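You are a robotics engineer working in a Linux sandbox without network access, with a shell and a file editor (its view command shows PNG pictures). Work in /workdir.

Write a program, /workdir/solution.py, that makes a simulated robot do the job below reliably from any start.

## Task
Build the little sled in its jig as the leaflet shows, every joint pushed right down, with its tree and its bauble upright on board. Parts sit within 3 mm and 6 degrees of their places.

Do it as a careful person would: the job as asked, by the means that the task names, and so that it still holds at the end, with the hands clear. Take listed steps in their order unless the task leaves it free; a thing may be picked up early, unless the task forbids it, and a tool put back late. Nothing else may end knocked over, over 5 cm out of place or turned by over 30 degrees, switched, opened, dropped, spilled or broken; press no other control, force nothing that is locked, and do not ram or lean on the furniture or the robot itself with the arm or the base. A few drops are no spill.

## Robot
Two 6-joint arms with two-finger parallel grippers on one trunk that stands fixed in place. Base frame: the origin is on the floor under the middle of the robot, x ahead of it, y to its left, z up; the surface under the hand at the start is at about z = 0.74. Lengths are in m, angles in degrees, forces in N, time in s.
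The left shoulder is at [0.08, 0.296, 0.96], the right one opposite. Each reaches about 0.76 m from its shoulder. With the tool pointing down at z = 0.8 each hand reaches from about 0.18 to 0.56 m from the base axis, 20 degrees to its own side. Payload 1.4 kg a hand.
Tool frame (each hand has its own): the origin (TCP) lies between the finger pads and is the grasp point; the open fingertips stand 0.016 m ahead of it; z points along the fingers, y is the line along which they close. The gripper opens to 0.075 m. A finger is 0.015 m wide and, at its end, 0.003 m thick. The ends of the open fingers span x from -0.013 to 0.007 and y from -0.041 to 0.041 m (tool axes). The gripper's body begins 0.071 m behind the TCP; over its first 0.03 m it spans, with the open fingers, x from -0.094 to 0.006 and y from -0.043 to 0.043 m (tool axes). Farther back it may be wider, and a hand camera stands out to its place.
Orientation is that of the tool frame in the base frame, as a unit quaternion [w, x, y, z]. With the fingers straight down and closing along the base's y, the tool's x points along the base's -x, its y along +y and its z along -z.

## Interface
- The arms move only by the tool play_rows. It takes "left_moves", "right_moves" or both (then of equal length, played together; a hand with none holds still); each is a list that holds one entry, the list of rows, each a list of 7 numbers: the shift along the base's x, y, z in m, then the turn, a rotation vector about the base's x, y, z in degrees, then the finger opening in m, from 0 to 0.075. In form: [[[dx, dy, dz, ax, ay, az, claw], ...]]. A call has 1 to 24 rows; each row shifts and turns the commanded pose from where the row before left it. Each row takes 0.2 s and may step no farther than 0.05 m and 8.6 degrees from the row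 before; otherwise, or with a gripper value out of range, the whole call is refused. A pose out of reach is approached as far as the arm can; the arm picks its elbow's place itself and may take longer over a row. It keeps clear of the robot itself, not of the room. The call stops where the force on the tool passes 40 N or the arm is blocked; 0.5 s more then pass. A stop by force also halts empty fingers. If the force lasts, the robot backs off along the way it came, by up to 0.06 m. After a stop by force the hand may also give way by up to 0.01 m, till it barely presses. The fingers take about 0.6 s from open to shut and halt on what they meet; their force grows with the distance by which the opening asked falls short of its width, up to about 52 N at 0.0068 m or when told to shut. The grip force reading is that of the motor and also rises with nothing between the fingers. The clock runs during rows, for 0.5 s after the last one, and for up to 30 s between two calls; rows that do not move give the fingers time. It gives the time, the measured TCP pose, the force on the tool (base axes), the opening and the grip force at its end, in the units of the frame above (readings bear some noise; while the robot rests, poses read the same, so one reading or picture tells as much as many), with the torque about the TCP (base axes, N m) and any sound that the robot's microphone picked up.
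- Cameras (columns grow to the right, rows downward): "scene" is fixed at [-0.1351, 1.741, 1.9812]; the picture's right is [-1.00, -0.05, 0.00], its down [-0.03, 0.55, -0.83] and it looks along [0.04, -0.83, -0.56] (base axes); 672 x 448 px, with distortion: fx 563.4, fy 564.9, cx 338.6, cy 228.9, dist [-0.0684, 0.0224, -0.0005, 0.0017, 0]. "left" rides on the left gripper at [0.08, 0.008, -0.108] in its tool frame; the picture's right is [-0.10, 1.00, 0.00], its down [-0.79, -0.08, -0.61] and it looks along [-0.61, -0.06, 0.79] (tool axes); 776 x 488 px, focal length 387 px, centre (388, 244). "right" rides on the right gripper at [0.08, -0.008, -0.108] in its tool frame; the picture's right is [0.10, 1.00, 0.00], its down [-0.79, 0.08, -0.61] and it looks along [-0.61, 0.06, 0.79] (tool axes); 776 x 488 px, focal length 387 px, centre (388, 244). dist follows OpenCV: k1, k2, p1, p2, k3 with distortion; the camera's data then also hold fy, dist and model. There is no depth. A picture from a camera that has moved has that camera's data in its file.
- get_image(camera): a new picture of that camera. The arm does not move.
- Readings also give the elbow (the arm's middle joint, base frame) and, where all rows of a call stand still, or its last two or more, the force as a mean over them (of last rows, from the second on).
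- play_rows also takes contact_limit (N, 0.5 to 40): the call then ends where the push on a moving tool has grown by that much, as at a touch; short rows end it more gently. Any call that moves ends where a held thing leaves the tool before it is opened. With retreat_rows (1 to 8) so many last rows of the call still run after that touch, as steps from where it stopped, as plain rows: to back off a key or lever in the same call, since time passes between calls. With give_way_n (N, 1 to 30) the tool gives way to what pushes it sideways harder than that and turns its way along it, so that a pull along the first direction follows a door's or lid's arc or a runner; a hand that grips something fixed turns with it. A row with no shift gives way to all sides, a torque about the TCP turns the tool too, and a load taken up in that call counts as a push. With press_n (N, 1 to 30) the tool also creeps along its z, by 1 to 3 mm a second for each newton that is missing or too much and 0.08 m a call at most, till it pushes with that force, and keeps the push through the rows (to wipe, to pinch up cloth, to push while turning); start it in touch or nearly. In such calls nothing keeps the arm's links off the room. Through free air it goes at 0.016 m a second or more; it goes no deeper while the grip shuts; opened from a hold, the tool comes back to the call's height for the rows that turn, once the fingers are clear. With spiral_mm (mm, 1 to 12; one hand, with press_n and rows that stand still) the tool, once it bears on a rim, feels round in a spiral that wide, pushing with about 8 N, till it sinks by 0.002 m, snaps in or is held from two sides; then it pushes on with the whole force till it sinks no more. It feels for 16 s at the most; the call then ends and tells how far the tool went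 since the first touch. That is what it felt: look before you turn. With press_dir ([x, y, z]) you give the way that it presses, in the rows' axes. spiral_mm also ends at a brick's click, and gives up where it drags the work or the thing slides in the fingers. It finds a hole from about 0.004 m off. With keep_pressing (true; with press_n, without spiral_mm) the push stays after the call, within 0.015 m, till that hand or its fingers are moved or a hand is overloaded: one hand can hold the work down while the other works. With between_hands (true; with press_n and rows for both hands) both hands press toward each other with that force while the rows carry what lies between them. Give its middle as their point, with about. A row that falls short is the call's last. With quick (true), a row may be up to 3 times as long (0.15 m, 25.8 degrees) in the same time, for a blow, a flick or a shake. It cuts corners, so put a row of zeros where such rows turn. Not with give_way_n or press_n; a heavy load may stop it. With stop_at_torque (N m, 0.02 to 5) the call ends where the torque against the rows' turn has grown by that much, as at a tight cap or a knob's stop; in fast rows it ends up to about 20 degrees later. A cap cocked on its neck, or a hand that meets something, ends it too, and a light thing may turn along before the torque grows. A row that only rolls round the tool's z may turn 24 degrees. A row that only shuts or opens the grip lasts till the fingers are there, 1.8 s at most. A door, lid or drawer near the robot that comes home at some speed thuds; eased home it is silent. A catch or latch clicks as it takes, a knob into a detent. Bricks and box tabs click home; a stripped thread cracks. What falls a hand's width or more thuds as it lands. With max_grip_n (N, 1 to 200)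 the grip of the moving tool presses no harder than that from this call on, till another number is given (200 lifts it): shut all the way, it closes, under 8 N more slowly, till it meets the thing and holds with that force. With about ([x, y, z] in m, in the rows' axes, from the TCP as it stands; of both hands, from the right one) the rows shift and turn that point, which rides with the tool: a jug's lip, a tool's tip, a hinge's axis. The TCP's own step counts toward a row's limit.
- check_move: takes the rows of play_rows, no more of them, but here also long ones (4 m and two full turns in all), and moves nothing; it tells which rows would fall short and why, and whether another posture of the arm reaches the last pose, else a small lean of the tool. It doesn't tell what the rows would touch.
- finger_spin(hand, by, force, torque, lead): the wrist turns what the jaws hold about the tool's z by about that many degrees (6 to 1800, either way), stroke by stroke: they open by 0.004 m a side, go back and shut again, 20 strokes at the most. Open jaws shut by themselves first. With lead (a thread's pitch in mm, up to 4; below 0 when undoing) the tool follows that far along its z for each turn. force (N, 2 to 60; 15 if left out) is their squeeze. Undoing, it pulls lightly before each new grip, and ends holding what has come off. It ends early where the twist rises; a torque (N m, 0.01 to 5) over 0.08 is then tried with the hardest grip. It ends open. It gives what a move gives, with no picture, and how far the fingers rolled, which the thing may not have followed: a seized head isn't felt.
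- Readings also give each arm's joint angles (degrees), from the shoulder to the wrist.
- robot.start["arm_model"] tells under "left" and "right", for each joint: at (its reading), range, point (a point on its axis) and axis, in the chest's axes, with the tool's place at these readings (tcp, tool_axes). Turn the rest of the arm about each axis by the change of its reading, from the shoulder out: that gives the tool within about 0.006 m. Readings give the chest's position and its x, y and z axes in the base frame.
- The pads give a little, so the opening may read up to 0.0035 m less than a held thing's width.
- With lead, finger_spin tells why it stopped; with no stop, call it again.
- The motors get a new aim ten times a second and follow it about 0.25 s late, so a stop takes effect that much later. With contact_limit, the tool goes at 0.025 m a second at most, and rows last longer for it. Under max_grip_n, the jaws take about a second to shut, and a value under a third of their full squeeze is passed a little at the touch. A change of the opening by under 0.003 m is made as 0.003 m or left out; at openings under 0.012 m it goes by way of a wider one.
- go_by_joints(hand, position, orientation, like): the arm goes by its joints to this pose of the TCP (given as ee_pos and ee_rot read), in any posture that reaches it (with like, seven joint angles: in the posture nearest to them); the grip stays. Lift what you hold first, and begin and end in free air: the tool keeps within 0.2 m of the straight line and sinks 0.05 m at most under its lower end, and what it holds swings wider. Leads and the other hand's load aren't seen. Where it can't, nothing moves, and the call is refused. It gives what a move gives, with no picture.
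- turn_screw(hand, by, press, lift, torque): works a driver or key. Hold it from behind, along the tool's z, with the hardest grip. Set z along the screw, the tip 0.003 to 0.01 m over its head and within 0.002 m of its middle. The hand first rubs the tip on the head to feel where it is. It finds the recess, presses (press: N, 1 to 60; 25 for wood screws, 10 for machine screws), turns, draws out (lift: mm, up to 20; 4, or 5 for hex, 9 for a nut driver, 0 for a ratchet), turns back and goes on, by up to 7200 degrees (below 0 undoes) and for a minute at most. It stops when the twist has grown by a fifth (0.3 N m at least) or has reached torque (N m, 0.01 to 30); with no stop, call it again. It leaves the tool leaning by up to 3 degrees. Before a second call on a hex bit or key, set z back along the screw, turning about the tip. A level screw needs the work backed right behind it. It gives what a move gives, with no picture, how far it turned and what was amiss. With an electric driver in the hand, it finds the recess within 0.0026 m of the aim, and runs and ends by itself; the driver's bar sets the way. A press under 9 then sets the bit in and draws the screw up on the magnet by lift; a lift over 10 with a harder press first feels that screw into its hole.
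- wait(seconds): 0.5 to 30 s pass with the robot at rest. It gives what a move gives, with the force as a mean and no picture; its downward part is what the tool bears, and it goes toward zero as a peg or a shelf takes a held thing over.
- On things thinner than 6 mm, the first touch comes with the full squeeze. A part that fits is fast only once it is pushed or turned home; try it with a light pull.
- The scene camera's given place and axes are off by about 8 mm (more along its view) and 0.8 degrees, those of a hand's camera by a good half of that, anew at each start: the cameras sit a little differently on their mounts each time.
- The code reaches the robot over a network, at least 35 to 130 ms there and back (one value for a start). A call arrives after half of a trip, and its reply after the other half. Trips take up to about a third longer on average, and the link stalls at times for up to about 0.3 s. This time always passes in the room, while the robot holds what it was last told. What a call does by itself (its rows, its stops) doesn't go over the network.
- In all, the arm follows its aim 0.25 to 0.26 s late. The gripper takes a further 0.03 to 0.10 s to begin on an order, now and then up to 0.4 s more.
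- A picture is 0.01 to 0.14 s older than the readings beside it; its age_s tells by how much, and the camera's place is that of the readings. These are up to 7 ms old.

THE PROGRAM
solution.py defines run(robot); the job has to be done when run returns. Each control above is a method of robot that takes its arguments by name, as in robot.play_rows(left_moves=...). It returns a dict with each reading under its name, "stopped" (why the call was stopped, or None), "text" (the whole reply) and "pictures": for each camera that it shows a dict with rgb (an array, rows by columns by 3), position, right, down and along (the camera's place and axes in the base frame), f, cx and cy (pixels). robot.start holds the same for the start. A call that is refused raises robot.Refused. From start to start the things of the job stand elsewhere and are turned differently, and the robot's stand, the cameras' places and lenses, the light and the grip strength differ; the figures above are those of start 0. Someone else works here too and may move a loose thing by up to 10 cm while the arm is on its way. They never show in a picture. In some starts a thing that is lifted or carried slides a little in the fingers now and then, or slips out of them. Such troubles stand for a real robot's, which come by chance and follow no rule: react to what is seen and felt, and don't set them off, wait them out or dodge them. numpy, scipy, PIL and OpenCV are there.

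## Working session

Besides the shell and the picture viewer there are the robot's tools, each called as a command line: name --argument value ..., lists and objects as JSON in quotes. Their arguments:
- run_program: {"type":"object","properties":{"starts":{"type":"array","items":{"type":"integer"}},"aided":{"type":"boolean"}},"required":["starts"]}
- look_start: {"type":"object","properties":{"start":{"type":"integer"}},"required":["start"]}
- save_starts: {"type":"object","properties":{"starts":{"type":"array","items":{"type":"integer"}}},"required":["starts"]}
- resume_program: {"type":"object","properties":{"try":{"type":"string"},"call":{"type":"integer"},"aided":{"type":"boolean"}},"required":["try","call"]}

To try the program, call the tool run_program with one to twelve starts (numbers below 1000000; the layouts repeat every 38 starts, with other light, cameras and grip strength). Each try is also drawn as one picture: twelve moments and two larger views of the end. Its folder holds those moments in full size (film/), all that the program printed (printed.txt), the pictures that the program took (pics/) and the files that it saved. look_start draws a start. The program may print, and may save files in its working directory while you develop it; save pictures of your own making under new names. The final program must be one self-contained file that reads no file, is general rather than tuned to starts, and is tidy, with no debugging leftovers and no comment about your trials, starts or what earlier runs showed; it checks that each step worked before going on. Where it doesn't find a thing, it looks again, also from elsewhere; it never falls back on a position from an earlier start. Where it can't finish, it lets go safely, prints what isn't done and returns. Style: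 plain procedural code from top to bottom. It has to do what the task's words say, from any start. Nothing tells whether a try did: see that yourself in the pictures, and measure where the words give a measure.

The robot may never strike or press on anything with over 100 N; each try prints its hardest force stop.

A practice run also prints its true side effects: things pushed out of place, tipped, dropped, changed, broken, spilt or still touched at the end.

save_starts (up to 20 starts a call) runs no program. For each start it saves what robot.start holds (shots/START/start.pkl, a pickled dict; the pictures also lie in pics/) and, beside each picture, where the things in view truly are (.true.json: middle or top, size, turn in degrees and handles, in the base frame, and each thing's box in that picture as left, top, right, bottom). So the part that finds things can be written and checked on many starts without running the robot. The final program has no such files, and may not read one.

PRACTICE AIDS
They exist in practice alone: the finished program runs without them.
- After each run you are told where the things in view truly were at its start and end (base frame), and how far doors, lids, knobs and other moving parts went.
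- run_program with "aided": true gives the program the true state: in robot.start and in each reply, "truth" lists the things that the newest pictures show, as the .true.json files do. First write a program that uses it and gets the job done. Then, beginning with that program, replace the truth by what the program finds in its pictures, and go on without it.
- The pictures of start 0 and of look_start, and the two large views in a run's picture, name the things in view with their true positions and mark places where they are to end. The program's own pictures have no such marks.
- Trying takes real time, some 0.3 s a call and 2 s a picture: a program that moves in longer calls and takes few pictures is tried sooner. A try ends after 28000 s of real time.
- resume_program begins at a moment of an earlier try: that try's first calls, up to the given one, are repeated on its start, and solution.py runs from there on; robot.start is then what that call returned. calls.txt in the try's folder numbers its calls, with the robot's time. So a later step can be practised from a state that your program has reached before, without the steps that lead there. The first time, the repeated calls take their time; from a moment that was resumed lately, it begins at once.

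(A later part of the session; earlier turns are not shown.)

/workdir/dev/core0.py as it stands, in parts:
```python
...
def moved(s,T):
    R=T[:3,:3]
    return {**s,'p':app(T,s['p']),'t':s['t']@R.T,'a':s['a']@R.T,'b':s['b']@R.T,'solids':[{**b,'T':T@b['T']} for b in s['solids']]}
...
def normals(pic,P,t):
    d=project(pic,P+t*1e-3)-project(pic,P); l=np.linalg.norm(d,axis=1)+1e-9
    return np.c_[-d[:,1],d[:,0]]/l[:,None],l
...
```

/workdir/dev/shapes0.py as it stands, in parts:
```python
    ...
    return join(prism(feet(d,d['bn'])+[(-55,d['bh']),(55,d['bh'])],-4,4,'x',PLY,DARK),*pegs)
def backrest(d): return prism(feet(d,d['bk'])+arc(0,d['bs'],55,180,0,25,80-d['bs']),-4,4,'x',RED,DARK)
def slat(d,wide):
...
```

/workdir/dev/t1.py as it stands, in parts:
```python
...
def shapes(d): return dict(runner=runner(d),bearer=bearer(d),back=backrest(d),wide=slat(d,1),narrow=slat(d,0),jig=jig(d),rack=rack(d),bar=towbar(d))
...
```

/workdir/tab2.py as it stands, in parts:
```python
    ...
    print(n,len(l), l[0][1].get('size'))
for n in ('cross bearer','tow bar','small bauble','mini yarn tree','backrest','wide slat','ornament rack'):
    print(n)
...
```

```bash
mkdir -p /workdir/src; cd /workdir/src; cat > p1_shapes.py <<'E'
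"""Builds the little sled in its jig, in the order of the leaflet.

The hand cameras do all the measuring: the edges of known shapes are fitted to their pictures,
which places the hands, the loose parts and the part in the fingers relative to the jig.
World frame: the origin is on the table under the sled's deck, x to the sled's rear, z up.
Lengths are in metres (shapes are drawn in millimetres), angles in degrees.
"""
import cv2
import numpy as np
from scipy.optimize import least_squares
from scipy.spatial.transform import Rotation

MM = 0.001
UP = np.array([0.0, 0.0, 1.0])


# ---------------------------------------------------------------- poses

def turn(x=0.0, y=0.0, z=0.0):
    """Rotation matrix for a rotation vector in degrees."""
    return Rotation.from_rotvec([x, y, z], degrees=True).as_matrix()


def turn_of(R):
    return Rotation.from_matrix(R).as_rotvec(degrees=True)


def pose(p=(0, 0, 0), R=np.eye(3)):
    T = np.eye(4)
    T[:3, :3], T[:3, 3] = R, p
    return T


def at(x=0.0, y=0.0, z=0.0, yaw=0.0):
    """Level pose from millimetres and degrees."""
    return pose(np.array([x, y, z]) * MM, turn(z=yaw))


def inv(T):
    return np.linalg.inv(T)


def apply(T, points):
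    return np.asarray(points) @ T[:3, :3].T + T[:3, 3]


def twist(v):
    """Pose for a small shift (m) and turn (degrees)."""
    return pose(v[:3], turn(*v[3:]))


def twist_of(T):
    return np.r_[T[:3, 3], turn_of(T[:3, :3])]


def shifted(T, shift):
    return pose(T[:3, 3] + shift, T[:3, :3])


def gap(A, B):
    """Shift and turn, in the outer axes, that take pose A to pose B."""
    return np.r_[B[:3, 3] - A[:3, 3], turn_of(B[:3, :3] @ A[:3, :3].T)]


def between(A, B, share):
    d = gap(A, B) * share
    return pose(A[:3, 3] + d[:3], turn(*d[3:]) @ A[:3, :3])


def norm(v):
    return np.linalg.norm(v, axis=-1)


def unit(v):
    return v / (norm(v)[..., None] + 1e-12)


def heading(v):
    return np.degrees(np.arctan2(v[1], v[0]))


def spread(shift, angle, lift=None, tilt=None):
    """Standard deviations of a pose, from millimetres and degrees."""
    lift, tilt = shift if lift is None else lift, angle if tilt is None else tilt
    return np.array([shift * MM, shift * MM, lift * MM, tilt, tilt, angle]) + 1e-7


# ---------------------------------------------------------------- shapes
# A shape holds points on its edges, each with the edge's direction, the normals and finishes of
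# its two faces and its kind, and a list of solids for occlusion and clearance.

BOARD, BOARD_SIDE, PLY, BURNT, RED, BLUE, YARN, GOLD, BLACK = range(9)
TONE = np.array([0.7, 0.4, 0.55, 0.25, 0.55, 0.2, 0.55, 0.55, 0.2])
RIDGE, GROOVE, SMOOTH = range(3)
AXES = {"z": np.eye(3), "y": turn(x=90), "x": np.array([[0.0, 0, 1], [1, 0, 0], [0, 1, 0]])}
CELLS_PER_MM = 4


def arc(x, y, radius, start, end, count, radius_y=None):
    a = np.radians(np.linspace(start, end, count))
    return list(zip(x + radius * np.cos(a), y + (radius_y or radius) * np.sin(a)))


def disc(x, y, radius):
    return arc(x, y, radius, 0, 345, 24)


def rectangle(x, y, length, width, radius=0):
    corners = ((1, 1, 0), (-1, 1, 90), (-1, -1, 180), (1, -1, 270))
    return [point for sx, sy, a in corners
            for point in arc(x + sx * (length / 2 - radius), y + sy * (width / 2 - radius), radius, a, a + 90,
                             5 if radius else 1)]


def edge_rows(start, end, normal_a, normal_b, kind, finish_a, finish_b, step=2.0):
    start, end = np.array(start, float), np.array(end, float)
    count = int(norm(end - start) / step + 0.7)
    return [[*(start + (i + 0.5) / count * (end - start)), *unit(end - start), *normal_a, *normal_b,
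             kind, finish_a, finish_b] for i in range(count)]


def make_shape(rows, solids=(), axis="z"):
    rows, A = np.array(rows).reshape(-1, 15), AXES[axis]
    return {"point": rows[:, :3] @ A.T * MM, "along": rows[:, 3:6] @ A.T, "a": rows[:, 6:9] @ A.T,
            "b": rows[:, 9:12] @ A.T, "kind": rows[:, 12].astype(int), "finish": rows[:, 13:].astype(int),
            "solids": list(solids)}


def solid(rings, low, high, axis="z"):
    """An extruded outline with holes, as a map of the signed distance to that outline."""
    rings = [np.array(ring, float) for ring in rings]
    corner, far = rings[0].min(0) - 1, rings[0].max(0) + 1
    mask = np.zeros(((far - corner)[::-1] * CELLS_PER_MM + 2).astype(int), np.uint8)
    cv2.fillPoly(mask, [np.round((ring - corner) * CELLS_PER_MM * 16).astype(np.int32) for ring in rings], 1, shift=4)
    depth = cv2.distanceTransform(1 - mask, cv2.DIST_L2, 5) - cv2.distanceTransform(mask, cv2.DIST_L2, 5)
    return {"T": pose(R=AXES[axis]), "low": np.r_[corner, low] * MM, "high": np.r_[far, high] * MM,
            "depth": depth * (MM / CELLS_PER_MM)}


def prism(outline, low, high, axis, face, side, holes=(), ends=(0, 1), walls=True, filled=True):
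    rows = []
    for index, ring in enumerate([outline, *holes]):
        P = np.array(ring, float)
        if (cv2.contourArea(P.astype(np.float32), True) > 0) == (index > 0):
            P = P[::-1]
        Q = np.roll(P, -1, 0)
        along = np.c_[unit(Q - P), np.zeros(len(P))]
        out = np.cross(along, UP)
        for i in range(len(P)):
            for end in ends:
                z = (low, high)[end]
                rows += edge_rows([*P[i], z], [*Q[i], z], UP * (2 * end - 1), out[i], RIDGE, face, side)
            if walls:
                kind = SMOOTH if along[i] @ along[i - 1] > 0.85 else RIDGE if out[i - 1] @ along[i] < 0 else GROOVE
                rows += edge_rows([*P[i], low], [*P[i], high], out[i - 1], out[i], kind, side, side)
    return make_shape(rows, [solid([outline, *holes], low, high, axis)] if filled else [], axis)


def cone(low, high, radius_low, radius_high, finish, ends=(0, 1), slices=1):
    rows, ring = [], np.c_[arc(0, 0, 1, 0, 350, 36), np.zeros(36)]
    out = unit(unit(ring + np.roll(ring, -1, 0)) + UP * (radius_low - radius_high) / (high - low))
    rims = ring * radius_low + UP * low, ring * radius_high + UP * high
    for i in range(36):
        rows += edge_rows(rims[0][i], rims[1][i], out[i - 1], out[i], SMOOTH, finish, finish)
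        for end in ends:
            rows += edge_rows(rims[end][i], rims[end][(i + 1) % 36], UP * (2 * end - 1), out[i], RIDGE, finish, finish,
                              step=1.5)
    z = np.linspace(low, high, slices + 1)
    radii = np.interp((z[1:] + z[:-1]) / 2, (low, high), (radius_low, radius_high))
    return make_shape(rows, [solid([disc(0, 0, r)], z[i], z[i + 1]) for i, r in enumerate(radii)])


def joined(*shapes):
    shape = {key: np.concatenate([s[key] for s in shapes]) for key in shapes[0] if key != "solids"}
    return {**shape, "solids": [body for s in shapes for body in s["solids"]]}


def board(outline, height, holes=()):
    return joined(prism(outline, 0, height, "z", BOARD, BOARD_SIDE, holes, ends=(1,), walls=False),
                  prism(outline, 0, height, "z", BOARD_SIDE, PLY, ends=(0,), walls=False, filled=False))


def notch(middle, mouth, bottom):
    lip = mouth + 2.1 * np.sign(bottom - mouth)
    return [(middle + 6.2, mouth), (middle + 4.15, lip), (middle + 4.15, bottom),
            (middle - 4.15, bottom), (middle - 4.15, lip), (middle - 6.2, mouth)]


POST, BACK_POST, FORK, GAUGE, PEG = 52.5, 89.5, -115.5, 40.0, 42.0
TREE_HOLE, BAUBLE_HOLE, BALL = -28.0, 20.0, 22.5
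FEET = [(55, 0), *notch(GAUGE, 0, 10), *notch(-GAUGE, 0, 10), (-55, 0)]


def runner_shape():
    outline = [(BACK_POST + 12.6, 0)]
    for x in (BACK_POST, POST, -POST):
        outline += [(x + 12.6, 12), (x + 12.6, 50), *notch(x, 50, 40), (x - 12.6, 50), (x - 16, 12)]
    outline += arc(-65.5, 56, 44, -99, -166.5, 8)[:-1] + arc(FORK, 56, 12.5, -55, 70, 8)
    outline += [(FORK + 4.25, 52), (FORK - 4.25, 52)] + arc(FORK, 56, 12.5, 110, 245, 8)
    return prism(outline + arc(-65.5, 56, 56, -168, -90, 11)[1:], -4, 4, "y", PLY, BURNT)


def bearer_shape():
    pegs = [joined(prism(rectangle(0, y, 8, 8), 22, 29.5, "z", PLY, PLY, ends=()),
                   prism(rectangle(0, y, 5.5, 5.5), 29.5, 32, "z", PLY, PLY, ends=(1,), walls=False))
            for y in (-PEG, 0, PEG)]
    return joined(prism(FEET + [(-55, 22), (55, 22)], -4, 4, "x", PLY, BURNT), *pegs)


def slat_shape(width, finish, holes=()):
    holes = [rectangle(-POST, 0, 8.3, 8.3), rectangle(POST, 0, 8.3, 8.3), *holes]
    return prism(rectangle(0, 0, 155, width, 4.4), 0, 6, "z", finish, BURNT, holes)


def tow_bar_shape():
    ends = [joined(prism(disc(0, 0, 3.9), *sorted((s * 34, s * 46)), "y", PLY, PLY, ends=()),
                   prism(rectangle(0, 0, 15.8, 15.8), *sorted((s * 46, s * 58)), "y", RED, RED)) for s in (-1, 1)]
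    return joined(prism(disc(0, 0, 6.6), -33.7, 33.7, "y", RED, RED), *ends)


def bauble_shape():
    """The origin is the middle of the ball; the ball's outline depends on the view and is added later."""
    shape = cone(21.5, 30, 6.3, 6.3, GOLD, ends=(1,))
    for z in np.arange(-BALL, BALL, 5):
        shape["solids"].append(solid([disc(0, 0, np.sqrt(BALL ** 2 - (z + 2.5) ** 2) - 0.8)], z, z + 5))
    shape["solids"].append(solid([disc(0, 0, 1.5)], 30, 41))
    return {**shape, "ball": BALL * MM}


def jig_shape():
    slots = [rectangle(3.8, y, 197.2, 8.2) for y in (-GAUGE, GAUGE)]
    arrow = [(-86, 0), (-66, -17.5), (-66, -6), (-50, -6), (-50, 6), (-66, 6), (-66, 17.5)]
    return joined(board(rectangle(-3, 0, 246.1, 136.2, 5), 16, slots),
                  prism(arrow, 16, 16.1, "z", BURNT, BOARD, ends=(1,), walls=False, filled=False))


def rack_shape():
    slots = [rectangle(x, 42, 9.4, 111.8) for x in (65, -15, -85)] + [rectangle(6.5, y, 197.5, 9.4) for y in (-85, -40)]
    return board(rectangle(0, 0, 241, 211, 5), 11, slots)


def slat_rest_shape():
    rails = [prism(rectangle(x, 0, 8, 170), 4, 13, "z", BOARD, BOARD_SIDE, ends=(1,)) for x in (-39, 39)]
    return joined(board(rectangle(0, 0, 130, 170), 4), *rails)


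def make_shapes():
    return {
        "jig": jig_shape(), "rack": rack_shape(), "slat rest": slat_rest_shape(),
        "ornament rack": board(rectangle(0, 0, 58, 138, 4), 16, [disc(0, 38, 12), disc(0, -40, 4)]),
        "runner": runner_shape(), "bearer": bearer_shape(),
        "wide slat": slat_shape(32, PLY, [disc(TREE_HOLE, 0, 3.2), disc(BAUBLE_HOLE, 0, 10.3)]),
        "narrow slat": slat_shape(20, RED),
        "backrest": prism(FEET + arc(0, 49.6, 55, 180, 0, 25, 30.4), -4, 4, "x", RED, BURNT),
        "tow bar": tow_bar_shape(),
        "tree": joined(cone(0, 11, 3, 3, PLY, ends=(0,)), cone(11, 22, 10.5, 10.5, BURNT, ends=(0,)),
                       cone(22, 75, 14, 3.2, YARN, slices=6)),
        "bauble": bauble_shape(),
    }


def depth_at(body, xy):
    cell = ((xy - body["low"][:2]) * (CELLS_PER_MM / MM) + 0.5).astype(int)
    rows, columns = body["depth"].shape
    return body["depth"][cell[..., 1].clip(0, rows - 1), cell[..., 0].clip(0, columns - 1)]


def distance_to(shape, T, points, limit=0.04):
    """Signed distance from points to a shape at pose T, up to a limit."""
    result = np.full(len(points), limit)
    for body in shape["solids"]:
        P = apply(inv(T @ body["T"]), points)
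        beyond = np.maximum(body["low"] - P, P - body["high"])
        near = np.flatnonzero(beyond.max(1) < limit)
        flat = depth_at(body, P[near, :2])
        flat = np.where(beyond[near, :2].max(1) > 0, np.hypot(flat, norm(beyond[near, :2].clip(0))), flat)
        d = np.c_[flat, beyond[near, 2]]
        result[near] = np.minimum(result[near], norm(d.clip(0)) + d.max(1).clip(None, 0))
    return result


def hidden_by(shape, T, points):
    """Which points (camera frame) lie behind or inside a shape at pose T."""
    hidden, steps = np.zeros(len(points), bool), (np.arange(20) + 0.5) / 20
    for body in shape["solids"]:
        M = inv(T @ body["T"])
        eye, ray = M[:3, 3], points @ M[:3, :3].T + 1e-12
        t0, t1 = (body["low"] + 0.15 * MM - eye) / ray, (body["high"] - 0.15 * MM - eye) / ray
        enter, leave = np.minimum(t0, t1).max(1).clip(0), np.maximum(t0, t1).min(1).clip(None, 0.998)
        k = np.flatnonzero((enter < leave) & ~hidden)
        t = enter[k, None] + (leave - enter)[k, None] * steps
        hidden[k] = (depth_at(body, eye[:2] + t[..., None] * ray[k, None, :2]) < -0.4 * MM).any(1)
    return hidden

E
cat > p2_vision.py <<'E'

# ---------------------------------------------------------------- what the program knows
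# THINGS: name -> kind, world pose "T", its uncertainty "sd", and for a held thing "hand" and its
# pose "in_hand". ARMS: hand -> arm model, calibration, last readings and the grip's world pose "T".

SHAPES, THINGS, ARMS, STATE = {}, {}, {}, {}
HANDS = ("left", "right")


def add_thing(name, kind, T, sd):
    THINGS[name] = {"kind": kind, "shape": SHAPES[kind], "T": T, "sd": sd, "hand": None}


def place_of(name):
    thing = THINGS[name]
    return ARMS[thing["hand"]]["T"] @ thing["in_hand"] if thing["hand"] else thing["T"]


# ---------------------------------------------------------------- the gripper, in its own frame
# The origin lies between the pads, 16 mm behind the middle of the fingertips; the axes are the tool's.

FINGER_Z = np.array([16, 10.5, 2, -6, -14, -20.6, -27, -37.8, -47, -62])
FINGER_THICKNESS = np.array([2.8, 4.1, 5.55, 6.95, 8.85, 11.65, 14.2, 18.75, 22.85, 26])


def finger_back(z):
    return -5 - (16 - z) * 0.933


def finger_shape(width):
    """The fingers' edges that the hand's own camera sees against the background."""
    rows = []
    for s in (-1, 1):
        y, inward = s * width / MM / 2, np.array([0, -s, 0])
        rows += edge_rows((5, y, 16), (-5, y, 16), inward, UP, RIDGE, BLACK, BLACK, 1)
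        rows += edge_rows((-5, y, 16), (finger_back(-4), y, -4), inward, (-0.73, 0, 0.68), RIDGE, BLACK, BLACK, 1)
        outer = np.c_[np.full(8, 5), y + s * FINGER_THICKNESS[:8], FINGER_Z[:8]]
        for a, b in zip(outer, outer[1:]):
            rows += edge_rows(a, b, (1, 0, 0), -inward, RIDGE, BLACK, BLACK, 1)
        rows += edge_rows((5, y, 16), outer[0], (1, 0, 0), UP, RIDGE, BLACK, BLACK, 0.5)
    return make_shape(rows)


def gripper_balls(width):
    """Centres and radii of balls that cover the fingers, the gripper's body and its camera."""
    balls = []
    for z in (14.5, 11, 7, 2, -3, -9, -16, -24, -33, -43, -54):
        r = np.interp(-z, -FINGER_Z, FINGER_THICKNESS) / 2
        back = finger_back(z) + 0.4 * r - 2
        for x in np.linspace(7 - r, back, int((7 - r - back) / max(r * 1.3, 3.5)) + 2):
            balls += [(x, s * (width / MM / 2 + r), z, r) for s in (-1, 1)]
    reach = max(33, width / MM / 2 + 20)
    balls += [(x, y, z, 12) for x in np.linspace(-84, -4, 6) for y in np.linspace(-reach, reach, 7) for z in (-76, -92)]
    balls += [(-44, 0, z, 36) for z in (-115, -140, -165, -190)]
    balls += [(x, 0, -118, 9) for x in range(0, 80, 12)] + [(86, y, -117, 17) for y in (-16, 0, 16)]
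    return np.array(balls) * MM


# ---------------------------------------------------------------- pictures

def pixels(view, points):
    return points[..., :2] / points[..., 2:] * view["f"] + view["centre"]


def camera_of(view):
    """World pose of the camera; the view follows its arm's pose while that arm has not moved."""
    return view["T"] @ ARMS[view["hand"]]["camera"]


def mask_fingers(view, margin=4):
    to_camera, mask = inv(ARMS[view["hand"]]["camera"]), np.zeros(view["rgb"].shape[:2], np.uint8)
    for s in (-1, 1):
        y = s * view["width"] / MM / 2
        for i in range(len(FINGER_Z) - 1):
            corners = [(x, y + s * t, FINGER_Z[k]) for k in (i, i + 1)
                       for x, t in ((5, 0), (5, FINGER_THICKNESS[k]), (finger_back(FINGER_Z[k]), min(FINGER_Z[k], 0) / 15))]
            uv = pixels(view, apply(to_camera, np.array(corners) * MM))
            cv2.fillConvexPoly(mask, cv2.convexHull(uv.round().astype(np.int32)), 1)
    base = pixels(view, apply(to_camera, np.array([(5, -70, -52), (5, 70, -52), (5, 70, -90), (5, -70, -90)]) * MM))
    cv2.fillConvexPoly(mask, base.round().astype(np.int32), 1)
    view["free"] = cv2.dilate(mask, np.ones((2 * margin + 1, 2 * margin + 1), np.uint8)) == 0


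def make_view(hand, picture):
    arm = ARMS[hand]
    view = {"hand": hand, "rgb": picture["rgb"], "f": picture["f"], "T": arm["T"], "width": arm["width"],
            "centre": np.array([picture["cx"], picture["cy"]]) - 0.5, "joints": arm["joints"], "read": arm["read"],
            "smooth": cv2.GaussianBlur(np.sqrt(picture["rgb"].astype(np.float32) / 255), (0, 0), 0.7)}
    mask_fingers(view)
    return view


def ball_outline(radius, centre):
    """The rim of a ball as a camera sees it: points, directions and outward normals."""
    sight, a = unit(centre), np.linspace(0, 2 * np.pi, 90, endpoint=False)[:, None]
    u = unit(np.cross(sight, (0, 1, 0)))
    out = np.cos(a) * u + np.sin(a) * np.cross(sight, u)
    ratio = radius / norm(centre)
    return centre - sight * radius * ratio + out * radius * np.sqrt(1 - ratio ** 2), np.cross(sight, out), out


def visible_edges(view, shape, T, blockers=(), masked=True):
    """The edge points in view of a shape at T (camera frame): points, picture normals, brighter side."""
    P, R = apply(T, shape["point"]), T[:3, :3]
    a, b, along = shape["a"] @ R.T, shape["b"] @ R.T, shape["along"] @ R.T
    sees_a, sees_b = (a * P).sum(1) < 0, (b * P).sum(1) < 0
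    keep = np.choose(shape["kind"], [sees_a | sees_b, sees_a & sees_b, sees_a ^ sees_b])
    both, tone = sees_a & sees_b, TONE[shape["finish"]]
    rise = np.where(both, tone[:, 1] - tone[:, 0], 0.47 - np.where(sees_a, tone[:, 0], tone[:, 1]))
    toward = np.where(both[:, None], b - a, a + b) * (np.sign(rise) * (abs(rise) > 0.15))[:, None]
    P, along, toward = P[keep], along[keep], toward[keep]
    if "ball" in shape:
        P, along, toward = (np.r_[old, new] for old, new in zip((P, along, toward), ball_outline(shape["ball"], T[:3, 3])))
    k = np.flatnonzero(P[:, 2] > 0.03)
    uv, size = pixels(view, P[k]), np.array(view["free"].shape[::-1])
    k = k[((uv > 3) & (uv < size - 4)).all(1)]
    if masked:
        uv = pixels(view, P[k]).round().astype(int)
        k = k[view["free"][uv[:, 1], uv[:, 0]]]
    for other, T_other in [(shape, T), *blockers]:
        k = k[~hidden_by(other, T_other, P[k])]
    k = k[norm(np.cross(unit(P[k]), along[k])) > 0.25]
    P, uv = P[k], pixels(view, P[k])
    normal = unit(pixels(view, P + along[k] * MM) - uv)[:, ::-1] * (-1, 1)
    return P, normal, np.sign(((pixels(view, P + toward[k] * MM) - uv) * normal).sum(1))


def edge_peaks(view, uv, normal, brighter, reach, keep=5):
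    """Offsets (px) and strengths (0 to 1) of the strongest edges along each normal."""
    s, profile = np.arange(-reach - 1, reach + 1.1, 0.5), 0
    for aside in (-1.5, 0, 1.5):
        q = (uv[:, None] + aside * normal[:, None, ::-1] * (1, -1) + s[:, None] * normal[:, None]).astype(np.float32)
        profile = profile + cv2.remap(view["smooth"], q[..., 0], q[..., 1], cv2.INTER_LINEAR,
                                      borderMode=cv2.BORDER_REPLICATE) / 3
    step = profile[:, 2:] - profile[:, :-2]
    slope = norm(step)
    before, here, after = slope[:, :-2], slope[:, 1:-1], slope[:, 2:]
    strength = ((here >= after) & (here > before)) * np.clip((here - 0.008) / 0.03, 0, 1)
    strength *= np.where(step[:, 1:-1, 0] * brighter[:, None] < 0, 0.15, 1)
    offset = s[2:-2] + 0.25 * ((before - after) / np.minimum(before - 2 * here + after, -1e-9)).clip(-1, 1)
    best = np.argsort(-strength * (1 + here), 1)[:, :keep]
    return np.take_along_axis(offset, best, 1), np.take_along_axis(strength, best, 1)


def pixel_rows(view, P, normal, frame):
    """How far each edge point moves along its normal per twist (m, degrees) of a frame (camera axes)."""
    g = np.c_[normal, -(normal * P[:, :2]).sum(1) / P[:, 2]] * (view["f"] / P[:, 2:])
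    return np.c_[g @ frame[:3, :3], np.radians(np.cross(P - frame[:3, 3], g) @ frame[:3, :3])]


def solve_edges(rows, offset, strength, sd, so_far, widths):
    """The twists that draw the edge points onto the peaks: step, inlier weights, information."""
    step, prior = np.zeros(len(sd)), np.diag(sd ** -2.0)
    for width in widths:
        pull = strength * np.exp(-0.5 * ((offset - (rows @ step)[:, None]) / width) ** 2)
        total = pull.sum(1)
        target, weight = (pull * offset).sum(1) / (total + 1e-12), total / (total + 0.15)
        weighted = rows.T * (weight / (8 * width ** 2))
        information = weighted @ rows
        step = np.linalg.solve(information + prior, weighted @ target - prior @ so_far)
    return step, np.minimum(total * 1.5, 1), information


WIDE = ((26, (12, 10, 8, 8)), (16, (7, 6, 5, 4)), (10, (4, 3, 2.5, 2)), (5, (1.5, 1.2, 1, 1)), (3, (1, 0.8, 0.8)))
NEAR, FINE = WIDE[2:], WIDE[3:]


def fit_camera_mount(hand, views):
    """Places the camera on its gripper from the outline of the fingers."""
    arm, so_far = ARMS[hand], np.zeros(6)
    for reach, widths in WIDE[:1] + WIDE:
        rows, peaks, T = [], [], inv(arm["camera"])
        for view in views:
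            P, normal, brighter = visible_edges(view, finger_shape(view["width"]), T, masked=False)
            rows.append(-pixel_rows(view, P, normal, np.eye(4)))
            peaks.append(edge_peaks(view, pixels(view, P), normal, brighter, reach))
        step, inlier, _ = solve_edges(np.vstack(rows), *np.concatenate(peaks, 1), spread(4, 0.4), so_far, widths)
        arm["camera"], so_far = arm["camera"] @ twist(step), so_far + step
    for view in views:
        mask_fingers(view)
    return inlier.mean()


def fit(views, names, stages=NEAR, hand_sd=spread(2.5, 0.6)):
    """Moves the hands and the named things, within their uncertainties, till their edges match the
    views. Returns for each thing the share of its edge points that match, and their number."""
    by_hand = {view["hand"]: view for view in views}
    column = {key: slice(6 * i, 6 * i + 6) for i, key in enumerate([*by_hand, *names])}
    sd = np.concatenate([hand_sd] * len(views) + [THINGS[name]["sd"] for name in names])
    so_far, result = np.zeros(len(sd)), {name: (0.0, 0) for name in names}
    grip = lambda hand: by_hand[hand]["T"] if hand in by_hand else ARMS[hand]["T"]
    for reach, widths in stages:
        rows, peaks, owners = [], [], []
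        places = {name: grip(t["hand"]) @ t["in_hand"] if t["hand"] else t["T"] for name, t in THINGS.items()}
        for view in views:
            to_camera = inv(camera_of(view))
            scene = {name: (THINGS[name]["shape"], to_camera @ T) for name, T in places.items()}
            for name in names:
                P, normal, brighter = visible_edges(view, *scene[name], [scene[n] for n in scene if n != name])
                for other in HANDS:
                    if other != view["hand"] and len(P):
                        k = ~behind_gripper(other, to_camera @ grip(other), P)
                        P, normal, brighter = P[k], normal[k], brighter[k]
                if len(P) < 5:
                    continue
                holder, J = THINGS[name]["hand"], np.zeros((len(P), len(sd)))
                frame = grip(holder) if holder else pose(places[name][:3, 3])
                J[:, column[name]] = pixel_rows(view, P, normal, to_camera @ frame)
                if holder in by_hand:
                    J[:, column[holder]] = J[:, column[name]]
                J[:, column[view["hand"]]] -= pixel_rows(view, P, normal, to_camera @ view["T"])
                rows.append(J)
                peaks.append(edge_peaks(view, pixels(view, P), normal, brighter, reach))
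                owners += [name] * len(P)
        if not rows:
            return result
        step, inlier, information = solve_edges(np.vstack(rows), *np.concatenate(peaks, 1), sd, so_far, widths)
        so_far += step
        for view in views:
            view["T"] = view["T"] @ twist(step[column[view["hand"]]])
        for name in names:
            thing, move = THINGS[name], twist(step[column[name]])
            if thing["hand"]:
                thing["in_hand"] = move @ thing["in_hand"]
            else:
                thing["T"] = pose(thing["T"][:3, 3]) @ move @ pose(R=thing["T"][:3, :3])
    covariance = np.linalg.inv(information + np.diag(sd ** -2.0))
    for view in views:
        view["covariance"] = covariance[column[view["hand"]], column[view["hand"]]]
    for name in names:
        mine = inlier[np.array(owners) == name]
        result[name] = (mine.mean() if len(mine) else 0.0, len(mine))
        THINGS[name]["left_sd"] = np.sqrt(np.diag(covariance)[column[name]])
    return result


def behind_gripper(hand, T, points):
    """Which points (camera frame) the gripper at T hides."""
    balls = gripper_balls(ARMS[hand]["width"])
    centres, distance = apply(T, balls[:, :3]), norm(points)[:, None]
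    along = np.clip(unit(points) @ centres.T, 0, distance)
    miss = (centres ** 2).sum(1) - 2 * along * (unit(points) @ centres.T) + along ** 2
    return (miss < (balls[:, 3] + 1.2 * MM) ** 2).any(1)

E
cat > ../dev/t6.py <<'E'
import pickle,sys
for f in('p1_shapes','p2_vision'): exec(open(f'/workdir/src/{f}.py').read())
out={h:[] for h in HANDS}
for s in range(38):
    st=pickle.load(open(f'/workdir/shots/{s}/start.pkl','rb'))
    for h in HANDS:
        p=st['pictures'][h]; R=np.array([p['right'],p['down'],p['along']]).T
        Tt=pose(st[h+'_ee_pos'],Rotation.from_quat(np.roll(st[h+'_ee_rot'],-1)).as_matrix()); C=inv(Tt)@pose(p['position'],Rotation.from_matrix(R).as_matrix())
        ARMS[h]=dict(camera=C,T=Tt,width=st[h+'_width'],joints=0,read=0); v=make_view(h,p); q=fit_camera_mount(h,[v])
        E=ARMS[h]['camera']@inv(C); out[h].append(np.r_[(ARMS[h]['camera'][:3,3]-C[:3,3])*1000,turn_of(E[:3,:3]),q,C[:3,3]*1000])
for h in HANDS: o=np.array(out[h]); print(h,'\n',o.mean(0).round(2),'\n',o.std(0).round(2),'\n',np.sort(o[:,6]).round(2)); print(o[:6,:7].round(2))
E
cd ../dev; time python3 t6.py
```

```text
left 
 [-2.3200e+00 -1.1000e-01  2.1800e+00  1.0000e-02  2.6000e-01  1.0000e-02
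  9.2000e-01  7.9910e+01  7.8200e+00 -1.0946e+02] 
 [3.12 2.6  3.85 0.24 0.21 0.19 0.17 0.83 0.7  0.31] 
 [0.16 0.38 0.59 0.88 0.9  0.93 0.93 0.94 0.94 0.95 0.95 0.95 0.95 0.95
 0.96 0.96 0.97 0.97 0.97 0.97 0.97 0.97 0.97 0.97 0.97 0.97 0.97 0.98
 0.98 0.98 0.98 0.98 0.98 0.99 0.99 0.99 0.99 0.99]
[[-4.77  0.67  0.34  0.02  0.45 -0.12  0.97]
 [ 1.55  1.95  7.42  0.23  0.56 -0.03  0.9 ]
 [ 0.18 -3.24 -2.61 -0.56  0.22  0.46  0.99]
 [-0.52  1.09 -0.89  0.66 -0.15 -0.4   0.38]
 [-6.05 -1.72  0.48 -0.37  0.16  0.31  0.97]
 [-6.26  1.52 11.03  0.09  0.45  0.05  0.98]]
right 
 [-9.9000e-01  6.4000e-01  9.0000e-01 -6.0000e-02  3.5000e-01 -0.0000e+00
  9.9000e-01  7.9690e+01 -7.8200e+00 -1.0823e+02] 
 [3.51 2.95 4.63 0.23 0.18 0.18 0.01 0.6  0.72 0.37] 
 [0.92 0.96 0.97 0.97 0.97 0.98 0.98 0.98 0.98 0.98 0.98 0.99 0.99 0.99
 0.99 0.99 0.99 0.99 0.99 0.99 0.99 0.99 0.99 0.99 0.99 0.99 0.99 0.99
 0.99 0.99 0.99 0.99 0.99 0.99 0.99 1.   1.   1.  ]
[[-5.61  0.53 -0.5  -0.1   0.2  -0.16  0.98]
 [ 4.23 -1.62 -9.76 -0.16  0.45  0.21  0.99]
 [ 6.8  -2.28  5.59 -0.17  0.43  0.22  0.99]
 [-3.45  0.77  0.53  0.22  0.54 -0.18  0.99]
 [ 2.73 -1.17  1.05 -0.37  0.64  0.27  0.99]
 [-0.33  3.6  -4.64 -0.33  0.07  0.08  0.99]]
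real	0m2.455s
user	0m2.378s
sys	0m0.152s
```

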